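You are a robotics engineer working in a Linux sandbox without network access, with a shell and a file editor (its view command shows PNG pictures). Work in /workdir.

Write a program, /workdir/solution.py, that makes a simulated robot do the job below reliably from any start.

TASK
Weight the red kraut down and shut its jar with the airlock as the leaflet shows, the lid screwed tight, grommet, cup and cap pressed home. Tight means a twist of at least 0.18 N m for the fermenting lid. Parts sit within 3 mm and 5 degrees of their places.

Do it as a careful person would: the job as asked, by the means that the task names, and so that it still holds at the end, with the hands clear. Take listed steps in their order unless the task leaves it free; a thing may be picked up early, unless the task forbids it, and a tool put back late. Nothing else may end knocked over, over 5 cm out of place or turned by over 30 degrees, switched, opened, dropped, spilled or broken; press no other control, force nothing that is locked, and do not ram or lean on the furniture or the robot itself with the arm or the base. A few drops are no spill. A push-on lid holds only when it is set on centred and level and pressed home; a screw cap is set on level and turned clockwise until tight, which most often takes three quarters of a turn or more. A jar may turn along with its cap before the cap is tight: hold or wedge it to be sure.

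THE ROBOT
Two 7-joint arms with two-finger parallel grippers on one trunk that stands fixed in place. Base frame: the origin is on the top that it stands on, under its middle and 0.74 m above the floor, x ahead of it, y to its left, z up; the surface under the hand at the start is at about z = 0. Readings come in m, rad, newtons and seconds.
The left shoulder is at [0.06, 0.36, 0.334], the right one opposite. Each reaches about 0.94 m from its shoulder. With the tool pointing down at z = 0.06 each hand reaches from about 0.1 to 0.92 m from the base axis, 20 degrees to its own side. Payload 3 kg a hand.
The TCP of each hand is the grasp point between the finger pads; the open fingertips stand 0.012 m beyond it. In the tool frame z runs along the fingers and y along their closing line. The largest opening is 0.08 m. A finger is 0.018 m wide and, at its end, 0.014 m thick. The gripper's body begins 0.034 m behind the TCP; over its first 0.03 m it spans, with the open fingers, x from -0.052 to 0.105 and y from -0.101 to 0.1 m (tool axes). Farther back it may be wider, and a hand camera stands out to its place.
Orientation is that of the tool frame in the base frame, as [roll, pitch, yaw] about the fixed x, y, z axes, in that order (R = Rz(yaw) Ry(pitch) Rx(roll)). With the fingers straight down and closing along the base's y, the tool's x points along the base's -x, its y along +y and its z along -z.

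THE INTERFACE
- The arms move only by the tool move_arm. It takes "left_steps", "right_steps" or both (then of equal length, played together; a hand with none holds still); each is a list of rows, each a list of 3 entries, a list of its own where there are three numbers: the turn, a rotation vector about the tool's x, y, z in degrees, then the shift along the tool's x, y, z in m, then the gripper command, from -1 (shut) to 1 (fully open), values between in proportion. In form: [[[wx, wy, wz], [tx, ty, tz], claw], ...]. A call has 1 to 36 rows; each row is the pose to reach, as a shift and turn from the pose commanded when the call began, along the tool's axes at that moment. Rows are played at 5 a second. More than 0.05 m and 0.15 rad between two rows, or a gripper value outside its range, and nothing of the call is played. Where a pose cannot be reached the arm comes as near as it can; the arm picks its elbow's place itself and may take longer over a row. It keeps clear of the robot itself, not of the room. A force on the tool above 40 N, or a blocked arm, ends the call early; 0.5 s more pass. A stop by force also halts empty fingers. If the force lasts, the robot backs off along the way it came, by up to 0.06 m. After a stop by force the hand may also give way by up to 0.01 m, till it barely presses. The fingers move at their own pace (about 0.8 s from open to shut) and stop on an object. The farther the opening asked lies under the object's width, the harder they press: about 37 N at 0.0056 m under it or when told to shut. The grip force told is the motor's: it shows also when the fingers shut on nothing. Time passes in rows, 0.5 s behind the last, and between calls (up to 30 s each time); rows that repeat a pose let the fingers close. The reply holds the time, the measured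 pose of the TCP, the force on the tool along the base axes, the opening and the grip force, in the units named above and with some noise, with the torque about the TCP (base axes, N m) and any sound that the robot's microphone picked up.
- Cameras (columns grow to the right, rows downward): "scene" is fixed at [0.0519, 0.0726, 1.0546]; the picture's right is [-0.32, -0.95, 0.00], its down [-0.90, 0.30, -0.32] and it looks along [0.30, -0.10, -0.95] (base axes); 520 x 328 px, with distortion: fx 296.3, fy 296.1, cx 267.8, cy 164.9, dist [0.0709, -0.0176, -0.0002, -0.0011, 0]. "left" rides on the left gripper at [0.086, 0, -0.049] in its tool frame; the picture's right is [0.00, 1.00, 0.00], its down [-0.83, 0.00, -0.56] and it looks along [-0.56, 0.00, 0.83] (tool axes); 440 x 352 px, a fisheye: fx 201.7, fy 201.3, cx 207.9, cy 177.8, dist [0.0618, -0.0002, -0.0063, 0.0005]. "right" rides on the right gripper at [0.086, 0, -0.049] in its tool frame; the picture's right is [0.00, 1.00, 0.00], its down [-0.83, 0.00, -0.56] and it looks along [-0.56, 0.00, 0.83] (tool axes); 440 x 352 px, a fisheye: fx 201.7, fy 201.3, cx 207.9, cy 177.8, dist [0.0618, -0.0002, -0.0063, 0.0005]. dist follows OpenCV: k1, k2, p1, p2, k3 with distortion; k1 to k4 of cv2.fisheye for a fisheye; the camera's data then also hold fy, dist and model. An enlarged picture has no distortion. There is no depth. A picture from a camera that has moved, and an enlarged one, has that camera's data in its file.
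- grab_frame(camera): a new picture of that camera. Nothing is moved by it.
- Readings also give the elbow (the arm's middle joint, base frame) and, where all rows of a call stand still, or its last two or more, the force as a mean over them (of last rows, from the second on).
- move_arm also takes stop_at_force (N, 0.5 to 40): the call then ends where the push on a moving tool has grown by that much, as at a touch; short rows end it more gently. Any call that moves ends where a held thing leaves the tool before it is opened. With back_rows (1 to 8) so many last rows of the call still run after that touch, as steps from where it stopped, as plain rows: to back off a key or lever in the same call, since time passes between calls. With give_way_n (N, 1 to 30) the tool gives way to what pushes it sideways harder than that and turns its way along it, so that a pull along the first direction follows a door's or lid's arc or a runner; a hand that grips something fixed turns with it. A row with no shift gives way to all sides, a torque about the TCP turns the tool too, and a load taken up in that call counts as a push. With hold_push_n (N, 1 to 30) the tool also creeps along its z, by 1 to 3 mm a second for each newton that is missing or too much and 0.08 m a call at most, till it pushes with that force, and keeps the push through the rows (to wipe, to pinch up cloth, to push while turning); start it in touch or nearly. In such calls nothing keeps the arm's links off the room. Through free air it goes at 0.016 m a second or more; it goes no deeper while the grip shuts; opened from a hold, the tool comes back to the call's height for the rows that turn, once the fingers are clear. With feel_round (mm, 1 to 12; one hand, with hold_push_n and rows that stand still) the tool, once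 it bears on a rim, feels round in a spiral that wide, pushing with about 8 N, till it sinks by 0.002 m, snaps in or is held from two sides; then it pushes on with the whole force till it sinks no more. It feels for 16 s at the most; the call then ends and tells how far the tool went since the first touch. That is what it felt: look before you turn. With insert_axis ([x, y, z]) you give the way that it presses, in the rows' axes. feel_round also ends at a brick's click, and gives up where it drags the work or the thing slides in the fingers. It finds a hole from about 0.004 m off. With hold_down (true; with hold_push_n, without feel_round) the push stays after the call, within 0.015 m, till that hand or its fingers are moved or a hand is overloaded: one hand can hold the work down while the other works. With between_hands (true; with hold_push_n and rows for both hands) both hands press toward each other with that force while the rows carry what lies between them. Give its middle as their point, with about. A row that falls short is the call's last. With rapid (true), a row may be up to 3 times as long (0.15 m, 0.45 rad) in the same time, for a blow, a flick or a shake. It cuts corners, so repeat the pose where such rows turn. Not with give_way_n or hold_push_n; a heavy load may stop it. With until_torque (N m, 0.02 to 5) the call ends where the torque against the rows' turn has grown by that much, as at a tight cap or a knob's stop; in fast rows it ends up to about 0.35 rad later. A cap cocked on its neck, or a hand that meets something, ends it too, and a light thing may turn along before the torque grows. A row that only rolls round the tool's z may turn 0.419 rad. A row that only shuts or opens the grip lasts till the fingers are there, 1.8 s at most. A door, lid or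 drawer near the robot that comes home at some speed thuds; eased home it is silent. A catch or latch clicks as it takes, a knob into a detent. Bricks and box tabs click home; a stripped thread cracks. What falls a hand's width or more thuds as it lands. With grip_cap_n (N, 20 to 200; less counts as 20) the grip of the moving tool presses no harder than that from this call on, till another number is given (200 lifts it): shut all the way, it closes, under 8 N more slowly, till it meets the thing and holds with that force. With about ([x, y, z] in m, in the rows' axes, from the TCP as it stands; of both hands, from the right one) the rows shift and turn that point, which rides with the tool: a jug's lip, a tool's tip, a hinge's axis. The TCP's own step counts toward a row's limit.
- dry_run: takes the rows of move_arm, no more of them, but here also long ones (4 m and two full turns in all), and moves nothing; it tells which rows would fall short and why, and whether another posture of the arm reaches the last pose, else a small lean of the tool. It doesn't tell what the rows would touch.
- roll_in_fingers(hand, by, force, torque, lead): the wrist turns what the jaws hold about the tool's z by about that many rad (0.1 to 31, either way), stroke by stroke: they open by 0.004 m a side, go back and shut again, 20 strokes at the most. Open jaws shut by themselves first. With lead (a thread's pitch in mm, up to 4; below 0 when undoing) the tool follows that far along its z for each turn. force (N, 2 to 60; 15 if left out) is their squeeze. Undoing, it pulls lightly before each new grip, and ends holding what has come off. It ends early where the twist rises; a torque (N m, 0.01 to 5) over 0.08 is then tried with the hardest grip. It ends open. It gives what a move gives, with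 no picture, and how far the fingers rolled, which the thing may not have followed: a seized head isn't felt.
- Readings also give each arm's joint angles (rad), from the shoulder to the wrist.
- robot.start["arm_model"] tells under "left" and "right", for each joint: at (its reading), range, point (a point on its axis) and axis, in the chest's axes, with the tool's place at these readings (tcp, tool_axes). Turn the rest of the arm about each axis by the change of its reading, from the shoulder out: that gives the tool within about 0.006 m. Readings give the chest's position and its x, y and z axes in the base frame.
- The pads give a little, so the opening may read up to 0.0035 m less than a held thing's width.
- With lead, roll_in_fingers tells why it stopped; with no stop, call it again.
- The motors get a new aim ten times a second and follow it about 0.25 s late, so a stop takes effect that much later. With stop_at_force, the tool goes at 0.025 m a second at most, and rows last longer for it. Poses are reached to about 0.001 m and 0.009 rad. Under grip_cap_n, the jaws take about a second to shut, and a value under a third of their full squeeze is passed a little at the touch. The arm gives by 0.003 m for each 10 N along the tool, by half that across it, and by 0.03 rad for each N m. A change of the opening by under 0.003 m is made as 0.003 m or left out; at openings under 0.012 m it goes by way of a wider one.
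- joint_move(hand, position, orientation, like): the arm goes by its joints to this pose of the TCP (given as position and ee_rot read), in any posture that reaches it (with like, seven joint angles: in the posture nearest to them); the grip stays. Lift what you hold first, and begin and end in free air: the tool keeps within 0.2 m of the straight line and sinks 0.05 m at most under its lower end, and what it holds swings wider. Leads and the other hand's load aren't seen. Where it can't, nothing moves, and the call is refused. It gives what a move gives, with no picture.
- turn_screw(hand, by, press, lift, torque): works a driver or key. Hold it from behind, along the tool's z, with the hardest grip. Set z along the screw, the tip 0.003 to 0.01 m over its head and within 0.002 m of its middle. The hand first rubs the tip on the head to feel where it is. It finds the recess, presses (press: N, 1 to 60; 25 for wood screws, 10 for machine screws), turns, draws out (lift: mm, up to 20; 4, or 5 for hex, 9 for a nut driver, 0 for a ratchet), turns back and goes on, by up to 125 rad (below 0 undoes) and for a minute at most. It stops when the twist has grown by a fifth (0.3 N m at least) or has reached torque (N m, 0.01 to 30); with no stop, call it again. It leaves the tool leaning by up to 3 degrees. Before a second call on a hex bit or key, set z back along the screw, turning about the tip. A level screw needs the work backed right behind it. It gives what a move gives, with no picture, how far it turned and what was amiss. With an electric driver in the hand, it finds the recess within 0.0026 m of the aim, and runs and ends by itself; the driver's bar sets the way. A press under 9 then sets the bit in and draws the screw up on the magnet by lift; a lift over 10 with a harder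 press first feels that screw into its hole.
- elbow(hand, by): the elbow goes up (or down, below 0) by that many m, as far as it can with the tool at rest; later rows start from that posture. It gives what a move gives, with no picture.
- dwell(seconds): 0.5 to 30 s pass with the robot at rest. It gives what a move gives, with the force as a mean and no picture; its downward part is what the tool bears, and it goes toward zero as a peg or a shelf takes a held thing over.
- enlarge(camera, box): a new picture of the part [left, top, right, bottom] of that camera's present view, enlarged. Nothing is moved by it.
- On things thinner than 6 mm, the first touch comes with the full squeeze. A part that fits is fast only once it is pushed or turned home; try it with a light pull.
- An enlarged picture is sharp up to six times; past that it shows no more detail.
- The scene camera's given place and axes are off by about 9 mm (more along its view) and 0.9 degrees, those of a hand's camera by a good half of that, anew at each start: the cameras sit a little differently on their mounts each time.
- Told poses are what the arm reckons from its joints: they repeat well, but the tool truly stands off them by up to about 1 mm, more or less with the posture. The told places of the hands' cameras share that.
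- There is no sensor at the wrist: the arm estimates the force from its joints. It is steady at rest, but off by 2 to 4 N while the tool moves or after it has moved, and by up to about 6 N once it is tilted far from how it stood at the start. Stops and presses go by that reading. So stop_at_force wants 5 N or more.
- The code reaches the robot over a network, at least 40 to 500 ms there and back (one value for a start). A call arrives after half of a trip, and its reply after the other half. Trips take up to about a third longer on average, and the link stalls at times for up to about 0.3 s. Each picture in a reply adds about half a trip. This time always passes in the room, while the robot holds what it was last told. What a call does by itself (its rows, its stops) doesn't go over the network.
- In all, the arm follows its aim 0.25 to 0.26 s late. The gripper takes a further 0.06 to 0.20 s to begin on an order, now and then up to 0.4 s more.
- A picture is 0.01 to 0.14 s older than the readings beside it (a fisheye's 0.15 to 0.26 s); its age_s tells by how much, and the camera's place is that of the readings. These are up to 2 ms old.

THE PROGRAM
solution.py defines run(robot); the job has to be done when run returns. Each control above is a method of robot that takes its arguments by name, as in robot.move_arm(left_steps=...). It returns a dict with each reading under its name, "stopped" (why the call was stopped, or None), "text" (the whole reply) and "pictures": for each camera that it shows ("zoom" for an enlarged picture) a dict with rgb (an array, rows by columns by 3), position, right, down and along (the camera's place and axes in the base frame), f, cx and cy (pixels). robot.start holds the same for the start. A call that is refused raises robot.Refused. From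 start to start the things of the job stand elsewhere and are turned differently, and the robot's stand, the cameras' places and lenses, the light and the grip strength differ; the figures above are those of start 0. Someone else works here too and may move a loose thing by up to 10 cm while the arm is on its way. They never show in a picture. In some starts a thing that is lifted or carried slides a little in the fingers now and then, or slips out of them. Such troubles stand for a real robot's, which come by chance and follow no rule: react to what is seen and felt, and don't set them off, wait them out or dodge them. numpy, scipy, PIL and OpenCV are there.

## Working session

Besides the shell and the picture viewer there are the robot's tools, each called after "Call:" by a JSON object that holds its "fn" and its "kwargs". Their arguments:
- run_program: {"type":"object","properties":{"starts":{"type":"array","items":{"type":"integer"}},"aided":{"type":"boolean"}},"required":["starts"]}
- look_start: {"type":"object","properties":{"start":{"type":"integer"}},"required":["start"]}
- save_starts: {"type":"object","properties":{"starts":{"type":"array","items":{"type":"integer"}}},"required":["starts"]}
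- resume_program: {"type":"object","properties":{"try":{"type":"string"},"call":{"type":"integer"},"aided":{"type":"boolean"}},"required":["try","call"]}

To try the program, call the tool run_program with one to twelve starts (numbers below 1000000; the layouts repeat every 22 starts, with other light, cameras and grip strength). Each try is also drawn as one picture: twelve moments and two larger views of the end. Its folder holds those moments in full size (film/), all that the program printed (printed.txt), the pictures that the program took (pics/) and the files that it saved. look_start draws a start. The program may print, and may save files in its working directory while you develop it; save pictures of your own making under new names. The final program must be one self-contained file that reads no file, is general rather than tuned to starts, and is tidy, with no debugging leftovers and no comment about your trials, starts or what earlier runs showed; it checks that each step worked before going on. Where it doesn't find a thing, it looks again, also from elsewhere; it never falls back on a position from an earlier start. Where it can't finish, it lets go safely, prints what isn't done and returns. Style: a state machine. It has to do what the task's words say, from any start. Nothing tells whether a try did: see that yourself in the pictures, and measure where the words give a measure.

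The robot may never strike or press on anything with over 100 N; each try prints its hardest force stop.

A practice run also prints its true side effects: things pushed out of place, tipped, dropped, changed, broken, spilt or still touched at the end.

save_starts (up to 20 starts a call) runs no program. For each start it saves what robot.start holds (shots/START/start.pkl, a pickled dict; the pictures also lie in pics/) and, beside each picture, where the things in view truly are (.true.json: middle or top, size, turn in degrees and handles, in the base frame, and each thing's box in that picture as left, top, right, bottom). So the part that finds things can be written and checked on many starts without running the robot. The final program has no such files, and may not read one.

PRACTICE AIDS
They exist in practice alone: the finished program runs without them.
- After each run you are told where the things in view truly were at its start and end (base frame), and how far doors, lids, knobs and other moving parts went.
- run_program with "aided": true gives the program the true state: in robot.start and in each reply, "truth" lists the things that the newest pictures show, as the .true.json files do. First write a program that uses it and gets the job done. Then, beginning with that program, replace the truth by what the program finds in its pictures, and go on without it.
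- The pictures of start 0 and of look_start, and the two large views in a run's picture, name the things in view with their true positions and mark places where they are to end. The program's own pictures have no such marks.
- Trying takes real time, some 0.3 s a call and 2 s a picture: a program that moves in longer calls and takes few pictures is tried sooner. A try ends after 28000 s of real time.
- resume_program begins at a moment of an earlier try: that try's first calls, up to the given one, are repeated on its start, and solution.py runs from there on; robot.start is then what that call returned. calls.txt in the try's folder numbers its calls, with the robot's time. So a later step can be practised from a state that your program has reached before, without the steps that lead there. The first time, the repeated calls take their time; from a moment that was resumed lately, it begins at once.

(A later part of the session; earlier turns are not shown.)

View /workdir/v/sc0.png

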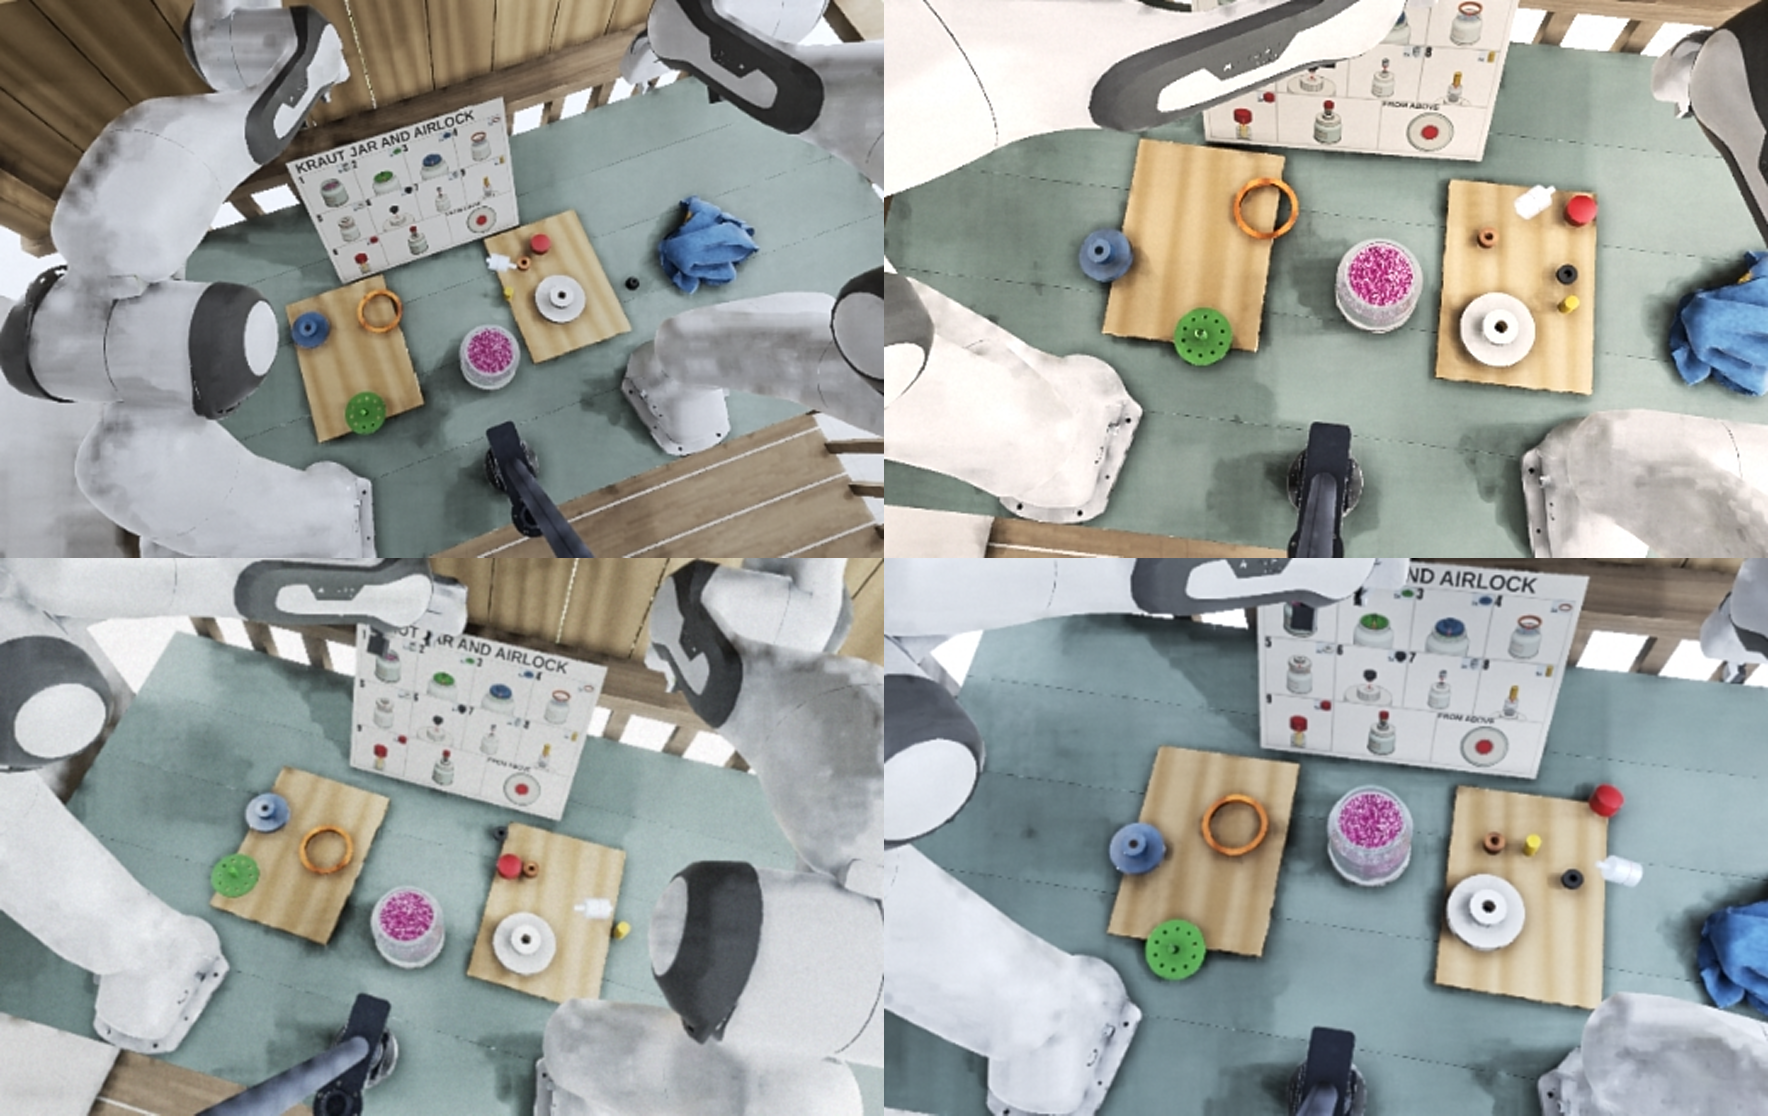

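View /workdir/v/sc1.png

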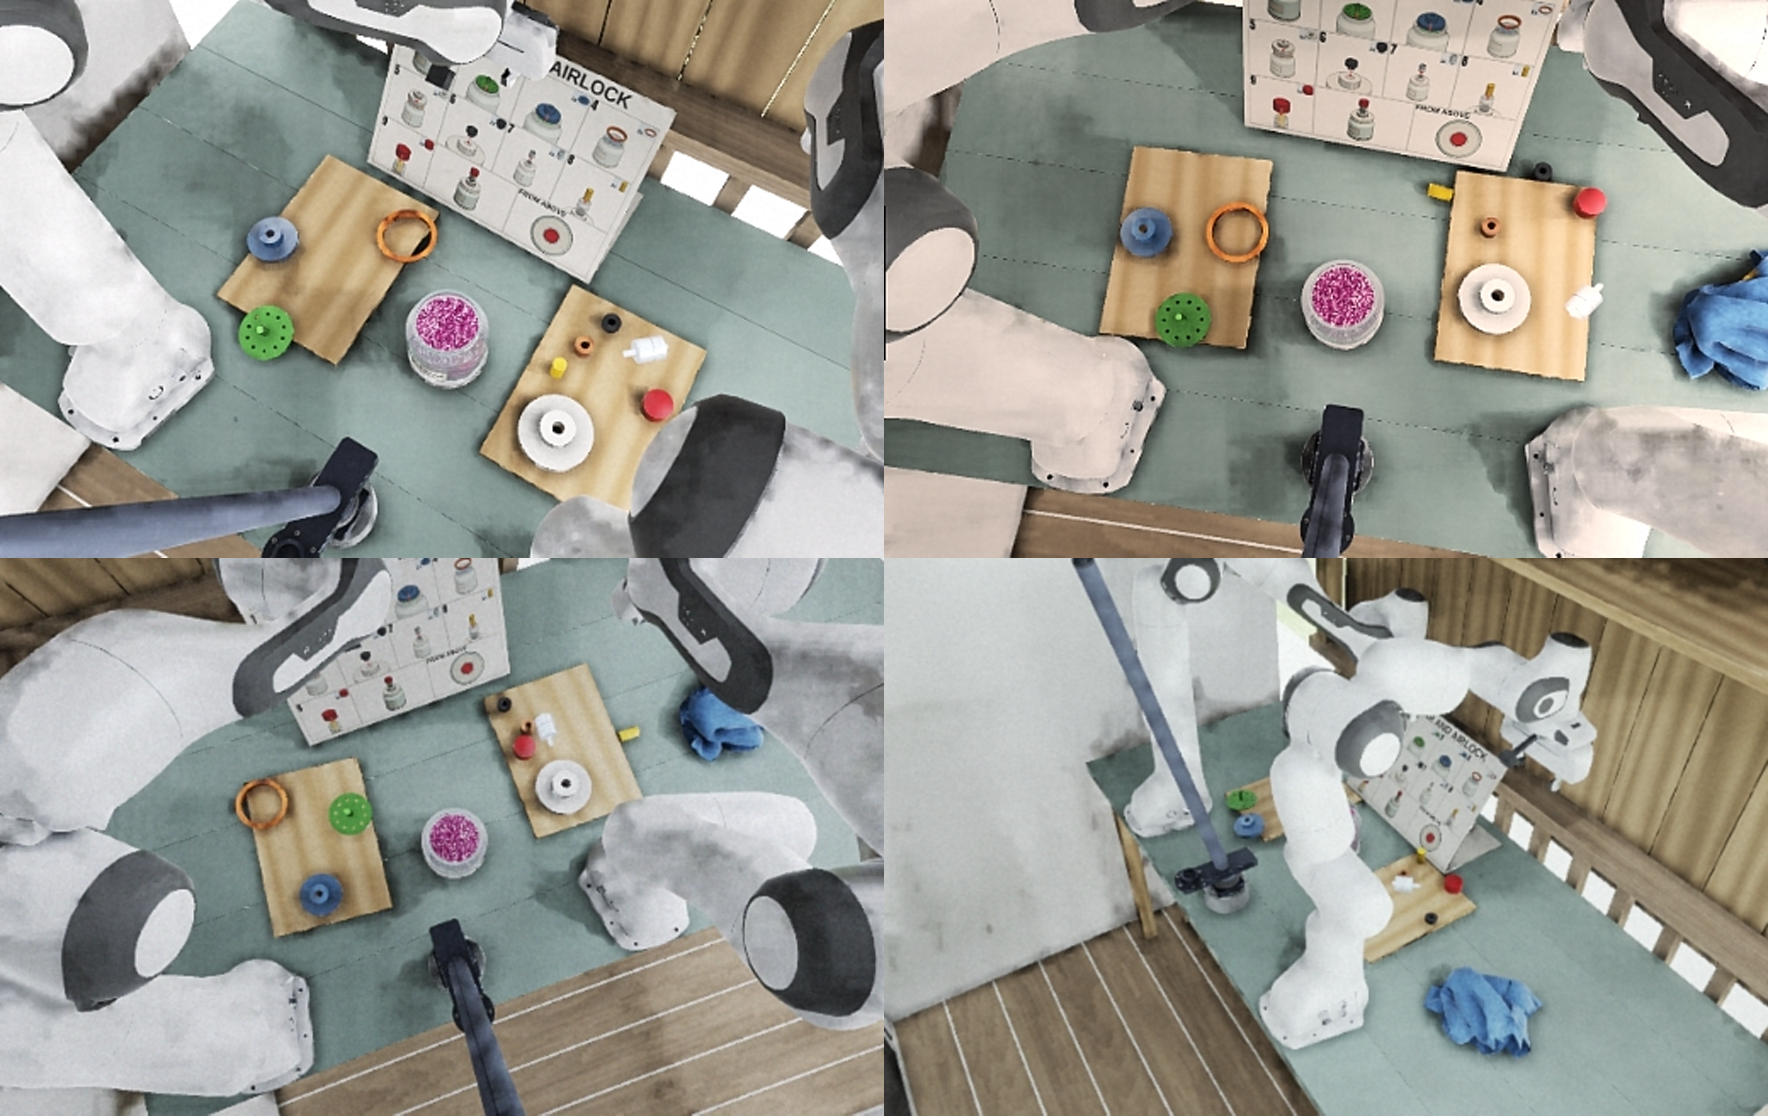

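Call:
{"fn": "look_start", "kwargs": {"start": 2}}

```text
clock: 0.0
left_position: [0.5909, 0.1164, 0.2996]
left_ee_rot: [3.141, 0.0, -3.14]
left_force: [0.0, 0.0, 0.0]
left_torque: [0.0, 0.0, 0.0]
left_width: 0.0799
left_gripper_force: 0.2
left_joint angles: [0.333, 0.14, 0.101, 1.979, -0.017, 1.025, 0.443]
left_elbow: [0.1751, 0.3108, 0.6362]
right_position: [0.5663, -0.3446, 0.3524]
right_ee_rot: [3.142, 0.0, 3.142]
right_force: [0.0, 0.0, 0.0]
right_torque: [0.0, 0.0, 0.0]
right_width: 0.0799
right_gripper_force: 0.1
right_joint angles: [0.033, -0.138, -0.003, 2.175, 0.0, 1.107, 0.03]
right_elbow: [0.0991, -0.3589, 0.6581]
chest position: [0.0, -0.0, 0.3342]
chest axes: [[1.0, 0.0004, 0.0], [-0.0004, 1.0, 0.0], [0.0, 0.0, 1.0]]
pictures: runs/002_start2/pics/000_scene.png, runs/002_start2/pics/000_right.png, runs/002_start2/pics/000_left.png
```

```bash
cd /workdir; cat > /tmp/b.py <<'E'
import cv2,numpy as np,pickle
ims=[cv2.imread(f'shots/{s}/pics/000_scene.png') for s in range(8,20)]
cv2.imwrite('v/sc_all.png',np.vstack([np.hstack(ims[3*i:3*i+3]) for i in range(4)]))
for s in range(20):
    d=pickle.load(open(f'shots/{s}/start.pkl','rb'))
    p=d['pictures']
    print(s,p['scene']['position'],p['scene']['along'],p['scene']['f'],p['scene']['rgb'].shape,p['scene']['model'],'|',p['left']['f'],p['left']['rgb'].shape,p['left']['model'],p['right']['f'],p['right']['model'],d['left_position'],d['right_position'],d['chest position'], d['arm_model']['left']['point'][0],d['arm_model']['right']['point'][0])
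E
python3 /tmp/b.py
```

```text
0 [0.0519 0.0726 1.0546] [ 0.2988 -0.1007 -0.949 ] 296.3 (328, 520, 3) radial | 201.7 (352, 440, 3) fisheye 201.7 fisheye [0.6822, 0.1512, 0.3368] [0.4757, -0.4343, 0.384] [-0.0, 0.0, 0.3341] [0.06, 0.36, 0.0] [0.06, -0.36, 0.0]
1 [ 0.0341 -0.0188  1.0706] [ 0.2226  0.0277 -0.9745] 437.4 (328, 520, 3) radial | 201.7 (352, 440, 3) fisheye 201.7 fisheye [0.483, 0.0466, 0.3814] [0.4231, -0.3671, 0.3653] [0.0002, -0.0002, 0.3339] [0.06, 0.36, 0.0] [0.06, -0.36, 0.0]
2 [-0.0645 -0.1477  1.0443] [ 0.392   0.1089 -0.9135] 364.4 (328, 520, 3) radial | 201.7 (352, 440, 3) fisheye 201.7 fisheye [0.5909, 0.1164, 0.2996] [0.5663, -0.3446, 0.3524] [0.0, -0.0, 0.3342] [0.06, 0.36, 0.0] [0.06, -0.36, 0.0]
3 [-0.0381 -0.0463  1.0318] [ 0.3682  0.0576 -0.928 ] 437.4 (328, 520, 3) radial | 201.7 (352, 440, 3) fisheye 201.7 fisheye [0.553, 0.0876, 0.3005] [0.4725, -0.4118, 0.3452] [0.0, 0.0001, 0.3338] [0.06, 0.36, 0.0] [0.06, -0.36, 0.0]
4 [-0.0334 -0.2012  1.0457] [ 0.3555  0.2143 -0.9098] 437.4 (328, 520, 3) radial | 201.7 (352, 440, 3) fisheye 201.7 fisheye [0.5489, 0.1099, 0.2849] [0.5419, -0.3824, 0.3683] [0.0, -0.0001, 0.3339] [0.06, 0.36, 0.0] [0.06, -0.36, 0.0]
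5 [ 0.0354 -0.0103  1.0546] [ 0.2125  0.0343 -0.9766] 411.7 (328, 520, 3) radial | 201.7 (352, 440, 3) fisheye 201.7 fisheye [0.5608, 0.174, 0.34] [0.4945, -0.2724, 0.3118] [0.0, -0.0001, 0.3341] [0.06, 0.36, 0.0] [0.06, -0.36, 0.0]
6 [ 0.0422 -0.0045  1.0528] [ 0.1631 -0.0558 -0.985 ] 328.8 (328, 520, 3) radial | 201.7 (352, 440, 3) fisheye 201.7 fisheye [0.5509, -0.009, 0.2957] [0.3835, -0.4566, 0.3166] [0.0, 0.0001, 0.334] [0.06, 0.36, 0.0] [0.06, -0.36, 0.0]
7 [-0.4633 -1.1266  1.2654] [ 0.425   0.6213 -0.6583] 437.4 (328, 520, 3) radial | 201.7 (352, 440, 3) fisheye 201.7 fisheye [0.5434, 0.0894, 0.2893] [0.5355, -0.3594, 0.3796] [-0.0, 0.0, 0.334] [0.06, 0.36, 0.0] [0.06, -0.36, 0.0]
8 [0.0557 0.0613 1.0771] [ 0.1957  0.0041 -0.9807] 370.9 (328, 520, 3) radial | 201.7 (352, 440, 3) fisheye 201.7 fisheye [0.5485, 0.1103, 0.281] [0.4879, -0.3197, 0.3558] [0.0001, 0.0, 0.3341] [0.06, 0.36, 0.0] [0.06, -0.36, 0.0]
9 [ 0.0687 -0.1955  1.0729] [ 0.2766  0.2462 -0.9289] 346.2 (328, 520, 3) radial | 201.7 (352, 440, 3) fisheye 201.7 fisheye [0.6705, 0.1223, 0.3388] [0.4745, -0.3229, 0.3732] [0.0, 0.0001, 0.3339] [0.06, 0.36, 0.0] [0.06, -0.36, 0.0]
10 [ 0.0193 -0.691   0.6641] [ 0.3143  0.7258 -0.6118] 358.5 (328, 520, 3) radial | 201.7 (352, 440, 3) fisheye 201.7 fisheye [0.4831, 0.0461, 0.3837] [0.423, -0.3379, 0.3695] [-0.0, 0.0001, 0.334] [0.06, 0.36, 0.0] [0.06, -0.36, 0.0]
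11 [ 0.042  -0.629   0.7014] [ 0.4509  0.6379 -0.6243] 406.9 (328, 520, 3) radial | 201.7 (352, 440, 3) fisheye 201.7 fisheye [0.5544, 0.0801, 0.3627] [0.5334, -0.3037, 0.2815] [0.0, 0.0, 0.3339] [0.06, 0.36, 0.0] [0.06, -0.36, 0.0]
12 [ 0.0287 -0.5994  0.6494] [ 0.4585  0.6764 -0.5764] 383.4 (328, 520, 3) radial | 201.7 (352, 440, 3) fisheye 201.7 fisheye [0.5441, 0.2372, 0.3539] [0.4893, -0.251, 0.3438] [0.0, -0.0001, 0.3337] [0.06, 0.36, 0.0] [0.06, -0.36, 0.0]
13 [-0.074  -0.8751  0.936 ] [ 0.338   0.6702 -0.6608] 437.4 (328, 520, 3) radial | 201.7 (352, 440, 3) fisheye 201.7 fisheye [0.5348, 0.0849, 0.3164] [0.5576, -0.2901, 0.3178] [0.0, -0.0001, 0.3341] [0.06, 0.36, 0.0] [0.06, -0.36, 0.0]
14 [ 0.0351 -0.028   1.1202] [ 0.1891 -0.0485 -0.9808] 356.1 (328, 520, 3) radial | 201.7 (352, 440, 3) fisheye 201.7 fisheye [0.4838, -0.0378, 0.3774] [0.4212, -0.4472, 0.3889] [-0.0001, -0.0001, 0.3341] [0.06, 0.36, 0.0] [0.06, -0.36, 0.0]
15 [ 0.0343 -0.7903  0.4931] [ 0.4275  0.7999 -0.4213] 390.1 (328, 520, 3) radial | 201.7 (352, 440, 3) fisheye 201.7 fisheye [0.4811, 0.0611, 0.371] [0.4511, -0.2895, 0.3122] [-0.0002, 0.0001, 0.3341] [0.06, 0.36, 0.0] [0.06, -0.36, 0.0]
16 [-0.0078  0.0528  1.0234] [ 0.3386 -0.1604 -0.9272] 372.3 (328, 520, 3) radial | 201.7 (352, 440, 3) fisheye 201.7 fisheye [0.4756, -0.0957, 0.3564] [0.3816, -0.5009, 0.2946] [-0.0001, -0.0, 0.334] [0.06, 0.36, 0.0] [0.06, -0.36, 0.0]
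17 [-0.63   -1.8755  0.7602] [ 0.4319  0.8557 -0.2852] 437.4 (328, 520, 3) radial | 201.7 (352, 440, 3) fisheye 201.7 fisheye [0.481, 0.0643, 0.3786] [0.4632, -0.3273, 0.2835] [-0.0, -0.0002, 0.3341] [0.06, 0.36, 0.0] [0.06, -0.36, 0.0]
18 [ 0.0087 -0.0207  1.0414] [ 0.2762  0.0184 -0.9609] 437.4 (328, 520, 3) radial | 201.7 (352, 440, 3) fisheye 201.7 fisheye [0.627, 0.153, 0.2846] [0.527, -0.3667, 0.3795] [-0.0001, 0.0001, 0.3342] [0.06, 0.36, 0.0] [0.06, -0.36, 0.0]
19 [-0.0289 -0.1438  1.0449] [ 0.33    0.154  -0.9313] 437.4 (328, 520, 3) radial | 201.7 (352, 440, 3) fisheye 201.7 fisheye [0.5528, 0.1447, 0.3005] [0.522, -0.3899, 0.3289] [-0.0001, 0.0, 0.334] [0.06, 0.36, 0.0] [0.06, -0.36, 0.0]
```

View /workdir/v/sc_all.png

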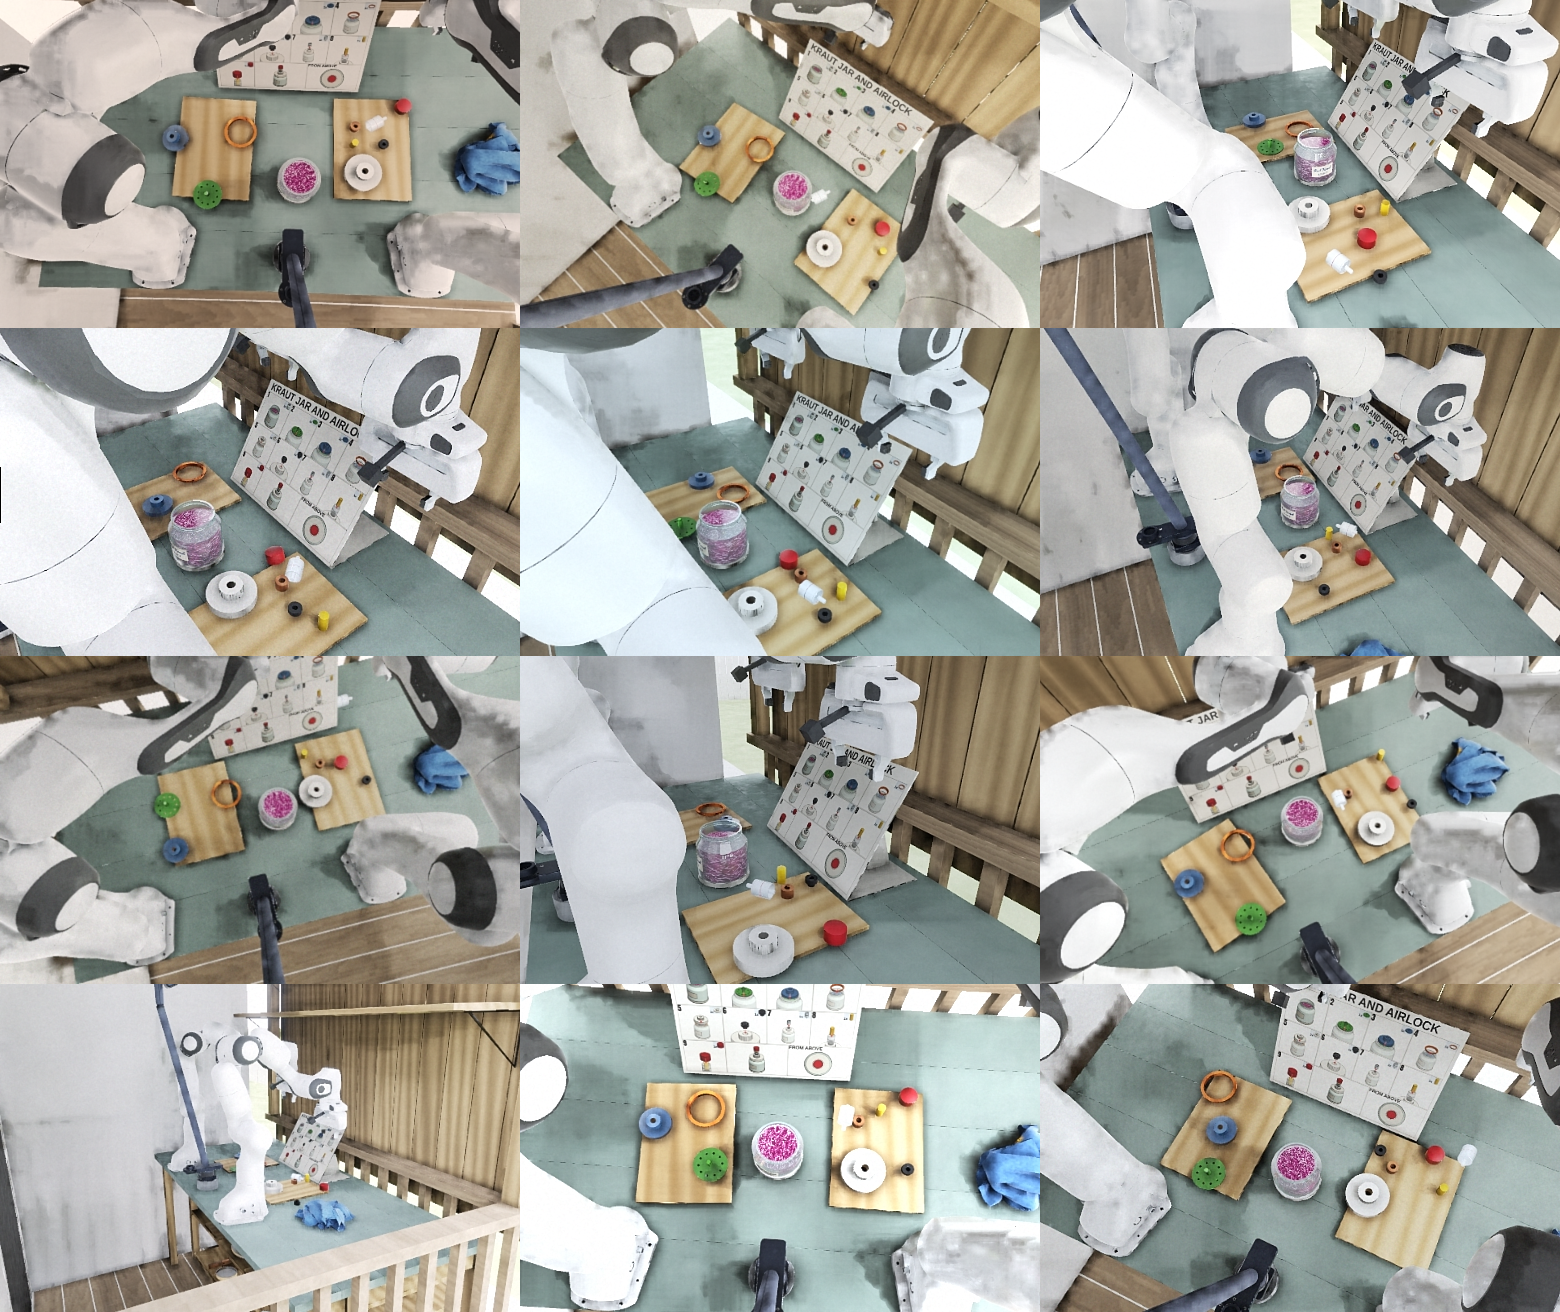

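```bash
cd /workdir; cat > solution.py <<'E'
import numpy as np, cv2, json
from scipy.spatial.transform import Rotation as Rot
def run(robot):
    r=robot.start
    print(r.keys())
    r=robot.joint_move(hand='left',position=[0.35,0.45,0.4],orientation=[np.pi,0,np.pi])
    print(r['text'])
    for t in robot.start['truth']:
        print(t)
    r=robot.grab_frame(camera='scene')
    T={t['name']:t for t in r['truth']}
    b=T['kraut jar leaflet']['box']
    r=robot.enlarge(camera='scene',box=b)
    print(r['text'], {k:(v.shape if k=='rgb' else v) for k,v in r['pictures']['zoom'].items()})
    # the right hand faces the leaflet
    R=Rot.from_euler('y',-25,degrees=True)*Rot.from_euler('xyz',[np.pi,0,np.pi])
    r=robot.joint_move(hand='right',position=[0.43,0.0,0.27],orientation=R.as_euler('xyz').tolist())
    print(r['text'])
    r=robot.grab_frame(camera='right')
    for box in ([60,20,380,280],[80,100,220,212],[200,100,340,212],[80,20,220,132],[200,20,340,132],[80,170,220,282],[200,170,340,282]):
        r=robot.enlarge(camera='right',box=box)
        print(r['text'], {k:(v.shape if k=='rgb' else v) for k,v in r['pictures']['zoom'].items()})
E
```

```text
(no output)
```

Call:
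{"fn": "run_program", "kwargs": {"starts": [0], "aided": true}}

```text
start 0: the program crashed; ended at 3 s after 2 calls; force stops 0; side effects: none; picture: runs/003_start0/film.png
truly, at the start (base frame, m): kraut jar middle [0.203, -0.033, 0.061], turned 104.0 degrees; packing disc middle [0.189, 0.237, 0.025], turned -22.0 degrees; pickling weight middle [0.391, 0.299, 0.024], turned 140.0 degrees; jar seal middle [0.381, 0.149, 0.015], turned 173.0 degrees; airlock bell middle [0.321, -0.121, 0.029], turned 38.0 degrees; fermenting lid middle [0.274, -0.221, 0.03], turned 113.0 degrees; rubber grommet middle [0.257, -0.387, 0.01], turned 78.0 degrees; airlock cup middle [0.391, -0.134, 0.028], turned -114.0 degrees; airlock cap middle [0.405, -0.231, 0.023], turned 75.0 degrees; kraut jar leaflet middle [0.57, 0.0, 0.133], turned -90.0 degrees; blue t-shirt middle [0.285, -0.566, 0.028], its own corners (two of the hem, then the upper outer ends) [[0.222, -0.548, 0.002], [0.251, -0.635, 0.002], [0.281, -0.662, 0.001], [0.241, -0.484, 0.001]], the middle of its top edge [0.385, -0.587, 0.002], 20% lying open
truly, at the end (base frame, m): kraut jar middle [0.203, -0.033, 0.061], turned 104.0 degrees; packing disc middle [0.189, 0.237, 0.025], turned -22.0 degrees; pickling weight middle [0.391, 0.299, 0.024], turned 140.0 degrees; jar seal middle [0.381, 0.149, 0.015], turned 173.0 degrees; airlock bell middle [0.321, -0.121, 0.029], turned 38.0 degrees; fermenting lid middle [0.274, -0.221, 0.03], turned 113.0 degrees; rubber grommet middle [0.257, -0.387, 0.01], turned 78.0 degrees; airlock cup middle [0.391, -0.134, 0.028], turned -114.0 degrees; airlock cap middle [0.405, -0.231, 0.023], turned 75.0 degrees; blue t-shirt middle [0.285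, -0.566, 0.028], its own corners (two of the hem, then the upper outer ends) [[0.222, -0.548, 0.002], [0.251, -0.635, 0.002], [0.281, -0.662, 0.001], [0.241, -0.484, 0.001]], the middle of its top edge [0.385, -0.587, 0.002], 20% lying open
1, 0.0, 3.142]
right_force: [-0.2, -0.3, -0.4]
right_torque: [0.08, 0.03, 0.03]
right_width: 0.08
right_gripper_force: 0.0
right_joint angles: [-0.161, -0.419, -0.016, 2.368, -0.007, 1.192, -0.171]
right_elbow: [0.0071, -0.353, 0.6558]
chest position: [-0.0001, 0.0, 0.3341]
chest axes: [[1.0, 0.0001, 0.0], [-0.0001, 1.0, 0.0], [0.0, 0.0, 1.0]]
{'name': 'kraut jar', 'centre': [0.203, -0.033, 0.061], 'size': [0.119, 0.119, 0.122], 'yaw': 104.0, 'tilt': 0, 'foot_top_z': [0.0, 0.122]}
{'name': 'packing disc', 'centre': [0.189, 0.237, 0.025], 'size': [0.082, 0.082, 0.03], 'yaw': -22.0, 'tilt': 0, 'foot_top_z': [0.01, 0.04]}
{'name': 'pickling weight', 'centre': [0.391, 0.299, 0.024], 'size': [0.077, 0.077, 0.028], 'yaw': 140.0, 'tilt': 0, 'foot_top_z': [0.01, 0.038]}
{'name': 'jar seal', 'centre': [0.381, 0.149, 0.015], 'size': [0.094, 0.094, 0.01], 'yaw': 173.0, 'tilt': 0, 'foot_top_z': [0.01, 0.021]}
{'name': 'airlock bell', 'centre': [0.321, -0.121, 0.029], 'size': [0.019, 0.019, 0.038], 'yaw': 38.0, 'tilt': 0, 'foot_top_z': [0.01, 0.048]}
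{'name': 'fermenting lid', 'centre': [0.274, -0.221, 0.03], 'size': [0.104, 0.104, 0.04], 'yaw': 113.0, 'tilt': 0, 'foot_top_z': [0.01, 0.05]}
{'name': 'rubber grommet', 'centre': [0.257, -0.387, 0.01], 'size': [0.028, 0.028, 0.02], 'yaw': 78.0, 'tilt': 180, 'foot_top_z': [0.0, 0.02]}
{'name': 'airlock cup', 'centre': [0.391, -0.134, 0.028], 'size': [0.035, 0.035, 0.066], 'yaw': -114.0, 'tilt': 90, 'foot_top_z': [0.01, 0.045]}
{'name': 'airlock cap', 'centre': [0.405, -0.231, 0.023], 'size': [0.042, 0.042, 0.025], 'yaw': 75.0, 'tilt': 0, 'foot_top_z': [0.01, 0.035]}
{'name': 'kraut jar leaflet', 'centre': [0.57, 0.0, 0.133], 'size': [0.42, 0.193, 0.265], 'yaw': -90.0, 'tilt': 0, 'foot_top_z': [0.0, 0.265]}
{'name': 'blue t-shirt', 'centre': [0.285, -0.566, 0.028], 'corners': [[0.194, -0.488, 0.013], [0.27, -0.677, 0.011], [0.402, -0.614, 0.007], [0.29, -0.466, 0.038]], 'top_z': 0.073, 'own_corners': [[0.222, -0.548, 0.002], [0.251, -0.635, 0.002], [0.281, -0.662, 0.001], [0.241, -0.484, 0.001]], 'lies_open': 0.2, 'neck': [0.385, -0.587, 0.002]}
Traceback (most recent call last):
  File "solution.py", line 12, in run
    b=T['kraut jar leaflet']['box']
      ~^^^^^^^^^^^^^^^^^^^^^
KeyError: 'kraut jar leaflet'
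```

```bash
cd /workdir; python3 - <<'E'
s=open('solution.py').read()
s=s.replace("""    for t in robot.start['truth']:
        print(t)
    r=robot.grab_frame(camera='scene')
    T={t['name']:t for t in r['truth']}
    b=T['kraut jar leaflet']['box']
""","    b=[167,56,306,166]\n")
open('solution.py','w').write(s)
E
ls runs/003_start0 runs/003_start0/*; cat runs/003_start0/calls.txt; head -30 runs/003_start0/printed.txt
```

```text
runs/003_start0/calls.txt
runs/003_start0/film.png
runs/003_start0/printed.txt
runs/003_start0/solution.py

runs/003_start0:
calls.txt
film
film.png
pics
printed.txt
solution.py

runs/003_start0/film:
00_0s.png
01_0s.png
02_0s.png
03_3s.png
04_3s.png
05_3s.png
06_3s.png
07_3s.png
08_3s.png
09_3s.png
10_3s.png
11_3s.png

runs/003_start0/pics:
000_left.json
000_left.png
000_right.json
000_right.png
000_scene.json
000_scene.png
002_scene.json
002_scene.png
1 2.7 s joint_move
2 2.8 s grab_frame
dict_keys(['stopped', 'text', 'clock', 'left_position', 'left_ee_rot', 'left_force', 'left_torque', 'left_width', 'left_gripper_force', 'left_joint angles', 'left_elbow', 'right_position', 'right_ee_rot', 'right_force', 'right_torque', 'right_width', 'right_gripper_force', 'right_joint angles', 'right_elbow', 'chest position', 'chest axes', 'truth', 'pictures', 'arm_model'])
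clock: 2.7
left_position: [0.3492, 0.4501, 0.4005]
left_ee_rot: [-3.14, 0.002, 3.136]
left_force: [2.3, 0.3, -1.8]
left_torque: [0.15, 0.24, 0.03]
left_width: 0.08
left_gripper_force: 0.1
left_joint angles: [-0.332, -0.831, 0.023, 2.615, 0.019, 1.356, -0.325]
left_elbow: [-0.1079, 0.3001, 0.6081]
right_position: [0.4756, -0.4344, 0.3839]
right_ee_rot: [-3.141, 0.0, 3.142]
right_force: [-0.2, -0.3, -0.4]
right_torque: [0.08, 0.03, 0.03]
right_width: 0.08
right_gripper_force: 0.0
right_joint angles: [-0.161, -0.419, -0.016, 2.368, -0.007, 1.192, -0.171]
right_elbow: [0.0071, -0.353, 0.6558]
chest position: [-0.0001, 0.0, 0.3341]
chest axes: [[1.0, 0.0001, 0.0], [-0.0001, 1.0, 0.0], [0.0, 0.0, 1.0]]
{'name': 'kraut jar', 'centre': [0.203, -0.033, 0.061], 'size': [0.119, 0.119, 0.122], 'yaw': 104.0, 'tilt': 0, 'foot_top_z': [0.0, 0.122]}
{'name': 'packing disc', 'centre': [0.189, 0.237, 0.025], 'size': [0.082, 0.082, 0.03], 'yaw': -22.0, 'tilt': 0, 'foot_top_z': [0.01, 0.04]}
{'name': 'pickling weight', 'centre': [0.391, 0.299, 0.024], 'size': [0.077, 0.077, 0.028], 'yaw': 140.0, 'tilt': 0, 'foot_top_z': [0.01, 0.038]}
{'name': 'jar seal', 'centre': [0.381, 0.149, 0.015], 'size': [0.094, 0.094, 0.01], 'yaw': 173.0, 'tilt': 0, 'foot_top_z': [0.01, 0.021]}
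{'name': 'airlock bell', 'centre': [0.321, -0.121, 0.029], 'size': [0.019, 0.019, 0.038], 'yaw': 38.0, 'tilt': 0, 'foot_top_z': [0.01, 0.048]}
{'name': 'fermenting lid', 'centre': [0.274, -0.221, 0.03], 'size': [0.104, 0.104, 0.04], 'yaw': 113.0, 'tilt': 0, 'foot_top_z': [0.01, 0.05]}
{'name': 'rubber grommet', 'centre': [0.257, -0.387, 0.01], 'size': [0.028, 0.028, 0.02], 'yaw': 78.0, 'tilt': 180, 'foot_top_z': [0.0, 0.02]}
{'name': 'airlock cup', 'centre': [0.391, -0.134, 0.028], 'size': [0.035, 0.035, 0.066], 'yaw': -114.0, 'tilt': 90, 'foot_top_z': [0.01, 0.045]}
{'name': 'airlock cap', 'centre': [0.405, -0.231, 0.023], 'size': [0.042, 0.042, 0.025], 'yaw': 75.0, 'tilt': 0, 'foot_top_z': [0.01, 0.035]}
{'name': 'kraut jar leaflet', 'centre': [0.57, 0.0, 0.133], 'size': [0.42, 0.193, 0.265], 'yaw': -90.0, 'tilt': 0, 'foot_top_z': [0.0, 0.265]}
```

Call:
{"fn": "run_program", "kwargs": {"starts": [0], "aided": true}}

```text
start 0: the program ran to its end; ended at 7 s after 11 calls; force stops 0; side effects: none; picture: runs/004_start0/film.png
truly, at the start (base frame, m): kraut jar middle [0.203, -0.033, 0.061], turned 104.0 degrees; packing disc middle [0.189, 0.237, 0.025], turned -22.0 degrees; pickling weight middle [0.391, 0.299, 0.024], turned 140.0 degrees; jar seal middle [0.381, 0.149, 0.015], turned 173.0 degrees; airlock bell middle [0.321, -0.121, 0.029], turned 38.0 degrees; fermenting lid middle [0.274, -0.221, 0.03], turned 113.0 degrees; rubber grommet middle [0.257, -0.387, 0.01], turned 78.0 degrees; airlock cup middle [0.391, -0.134, 0.028], turned -114.0 degrees; airlock cap middle [0.405, -0.231, 0.023], turned 75.0 degrees; kraut jar leaflet middle [0.57, 0.0, 0.133], turned -90.0 degrees; blue t-shirt middle [0.285, -0.566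, 0.028], its own corners (two of the hem, then the upper outer ends) [[0.222, -0.548, 0.002], [0.251, -0.635, 0.002], [0.281, -0.662, 0.001], [0.241, -0.484, 0.001]], the middle of its top edge [0.385, -0.587, 0.002], 20% lying open
truly, at the end (base frame, m): kraut jar middle [0.203, -0.033, 0.061], turned 104.0 degrees; packing disc middle [0.189, 0.237, 0.025], turned -22.0 degrees; pickling weight middle [0.391, 0.299, 0.024], turned 140.0 degrees; jar seal middle [0.381, 0.149, 0.015], turned 173.0 degrees; airlock bell middle [0.321, -0.121, 0.029], turned 38.0 degrees; fermenting lid middle [0.274, -0.221, 0.03], turned 113.0 degrees; airlock cup middle [0.391, -0.134, 0.028], turned -114.0 degrees; airlock cap middle [0.405, -0.231, 0.023], turned 75.0 degrees; kraut jar leaflet middle [0.57, 0.0, 0.133], turned -90.0 degrees; kraut jar parts board middle [0.315, -0.23, 0.015], turned -90.0 degrees; kraut jar parts board middle [0.315, 0.23, 0.005], turned -90.0 degrees
n: [0.4297, 0.0003, 0.2703]
right_ee_rot: [-3.14, 0.434, 3.138]
right_force: [0.0, -1.1, 0.3]
right_torque: [0.03, 0.0, 0.09]
right_width: 0.08
right_gripper_force: 0.1
right_joint angles: [-0.307, -0.269, 1.131, 2.484, -0.169, 0.489, 0.988]
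right_elbow: [0.035, -0.274, 0.6481]
chest position: [-0.0, 0.0, 0.3341]
chest axes: [[1.0, 0.0, 0.0], [0.0, 1.0, 0.0], [0.0, 0.0, 1.0]]
0.87 times; it has an f, cx and cy of its own {'position': array([0.3323, 0.0012, 0.2785]), 'right': array([ 4.2e-03,  1.0e+00, -9.0e-04]), 'down': array([ 0.5141, -0.0014,  0.8577]), 'along': array([ 0.8577, -0.004 , -0.5141]), 'f': 175.3, 'cx': 192.7, 'cy': 271.3, 'age_s': 0.2, 'rgb': (440, 440, 3)}
2.69 times; it has an f, cx and cy of its own {'position': array([0.3323, 0.0012, 0.2785]), 'right': array([ 4.e-03,  1.e+00, -8.e-04]), 'down': array([ 0.5143, -0.0014,  0.8576]), 'along': array([ 0.8576, -0.0038, -0.5143]), 'f': 542.2, 'cx': 405.8, 'cy': 291.2, 'age_s': 0.181, 'rgb': (440, 440, 3)}
2.66 times; it has an f, cx and cy of its own {'position': array([0.3323, 0.0011, 0.2785]), 'right': array([ 4.e-03,  1.e+00, -8.e-04]), 'down': array([ 0.5143, -0.0014,  0.8576]), 'along': array([ 0.8576, -0.0039, -0.5143]), 'f': 535.8, 'cx': 21.7, 'cy': 291.1, 'age_s': 0.195, 'rgb': (440, 440, 3)}
2.25 times; it has an f, cx and cy of its own {'position': array([0.3324, 0.0011, 0.2785]), 'right': array([ 4.1e-03,  1.0e+00, -8.0e-04]), 'down': array([ 0.5144, -0.0014,  0.8576]), 'along': array([ 0.8576, -0.0039, -0.5144]), 'f': 454.8, 'cx': 406.8, 'cy': 523.9, 'age_s': 0.209, 'rgb': (440, 440, 3)}
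2.22 times; it has an f, cx and cy of its own {'position': array([0.3324, 0.0011, 0.2785]), 'right': array([ 4.1e-03,  1.0e+00, -9.0e-04]), 'down': array([ 0.5143, -0.0013,  0.8576]), 'along': array([ 0.8576, -0.0039, -0.5144]), 'f': 447.8, 'cx': 21.1, 'cy': 522.2, 'age_s': 0.18, 'rgb': (440, 440, 3)}
2.58 times; it has an f, cx and cy of its own {'position': array([0.3324, 0.0011, 0.2786]), 'right': array([ 4.1e-03,  1.0e+00, -9.0e-04]), 'down': array([ 0.5143, -0.0013,  0.8576]), 'along': array([ 0.8576, -0.0039, -0.5143]), 'f': 520.7, 'cx': 406.2, 'cy': 65.3, 'age_s': 0.204, 'rgb': (440, 440, 3)}
2.55 times; it has an f, cx and cy of its own {'position': array([0.3324, 0.0011, 0.2786]), 'right': array([ 4.1e-03,  1.0e+00, -9.0e-04]), 'down': array([ 0.5143, -0.0013,  0.8576]), 'along': array([ 0.8576, -0.0039, -0.5143]), 'f': 514.1, 'cx': 21.4, 'cy': 65.8, 'age_s': 0.207, 'rgb': (440, 440, 3)}
```

```bash
cd /workdir; ls runs/004_start0/pics; cat > mont.py <<'E'
import sys,cv2,numpy as np
# mont.py out cols scale files...
out=sys.argv[1]; cols=int(sys.argv[2]); sc=float(sys.argv[3]); fs=sys.argv[4:]
ims=[]
for f in fs:
    im=cv2.imread(f); im=cv2.resize(im,None,fx=sc,fy=sc,interpolation=cv2.INTER_CUBIC if sc>1 else cv2.INTER_AREA)
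    cv2.putText(im,'/'.join(f.split('/')[-3::2])[-28:] if f.count('/')>2 else f[-28:],(2,12),cv2.FONT_HERSHEY_SIMPLEX,0.42,(0,0,255),1)
    ims.append(im)
h=max(i.shape[0] for i in ims); w=max(i.shape[1] for i in ims)
rows=(len(ims)+cols-1)//cols
M=np.zeros((rows*h,cols*w,3),np.uint8)
for k,i in enumerate(ims):
    M[k//cols*h:k//cols*h+i.shape[0],k%cols*w:k%cols*w+i.shape[1]]=i
cv2.imwrite(out,M)
E
python3 mont.py v/m.png 3 1.3 runs/004_start0/pics/00[2-9]*.png runs/004_start0/pics/01*.png
```

```text
000_left.json
000_left.png
000_right.json
000_right.png
000_scene.json
000_scene.png
002_zoom.json
002_zoom.png
005_right.json
005_right.png
006_zoom.json
006_zoom.png
007_zoom.json
007_zoom.png
008_zoom.json
008_zoom.png
009_zoom.json
009_zoom.png
010_zoom.json
010_zoom.png
011_zoom.json
011_zoom.png
012_zoom.json
012_zoom.png
```

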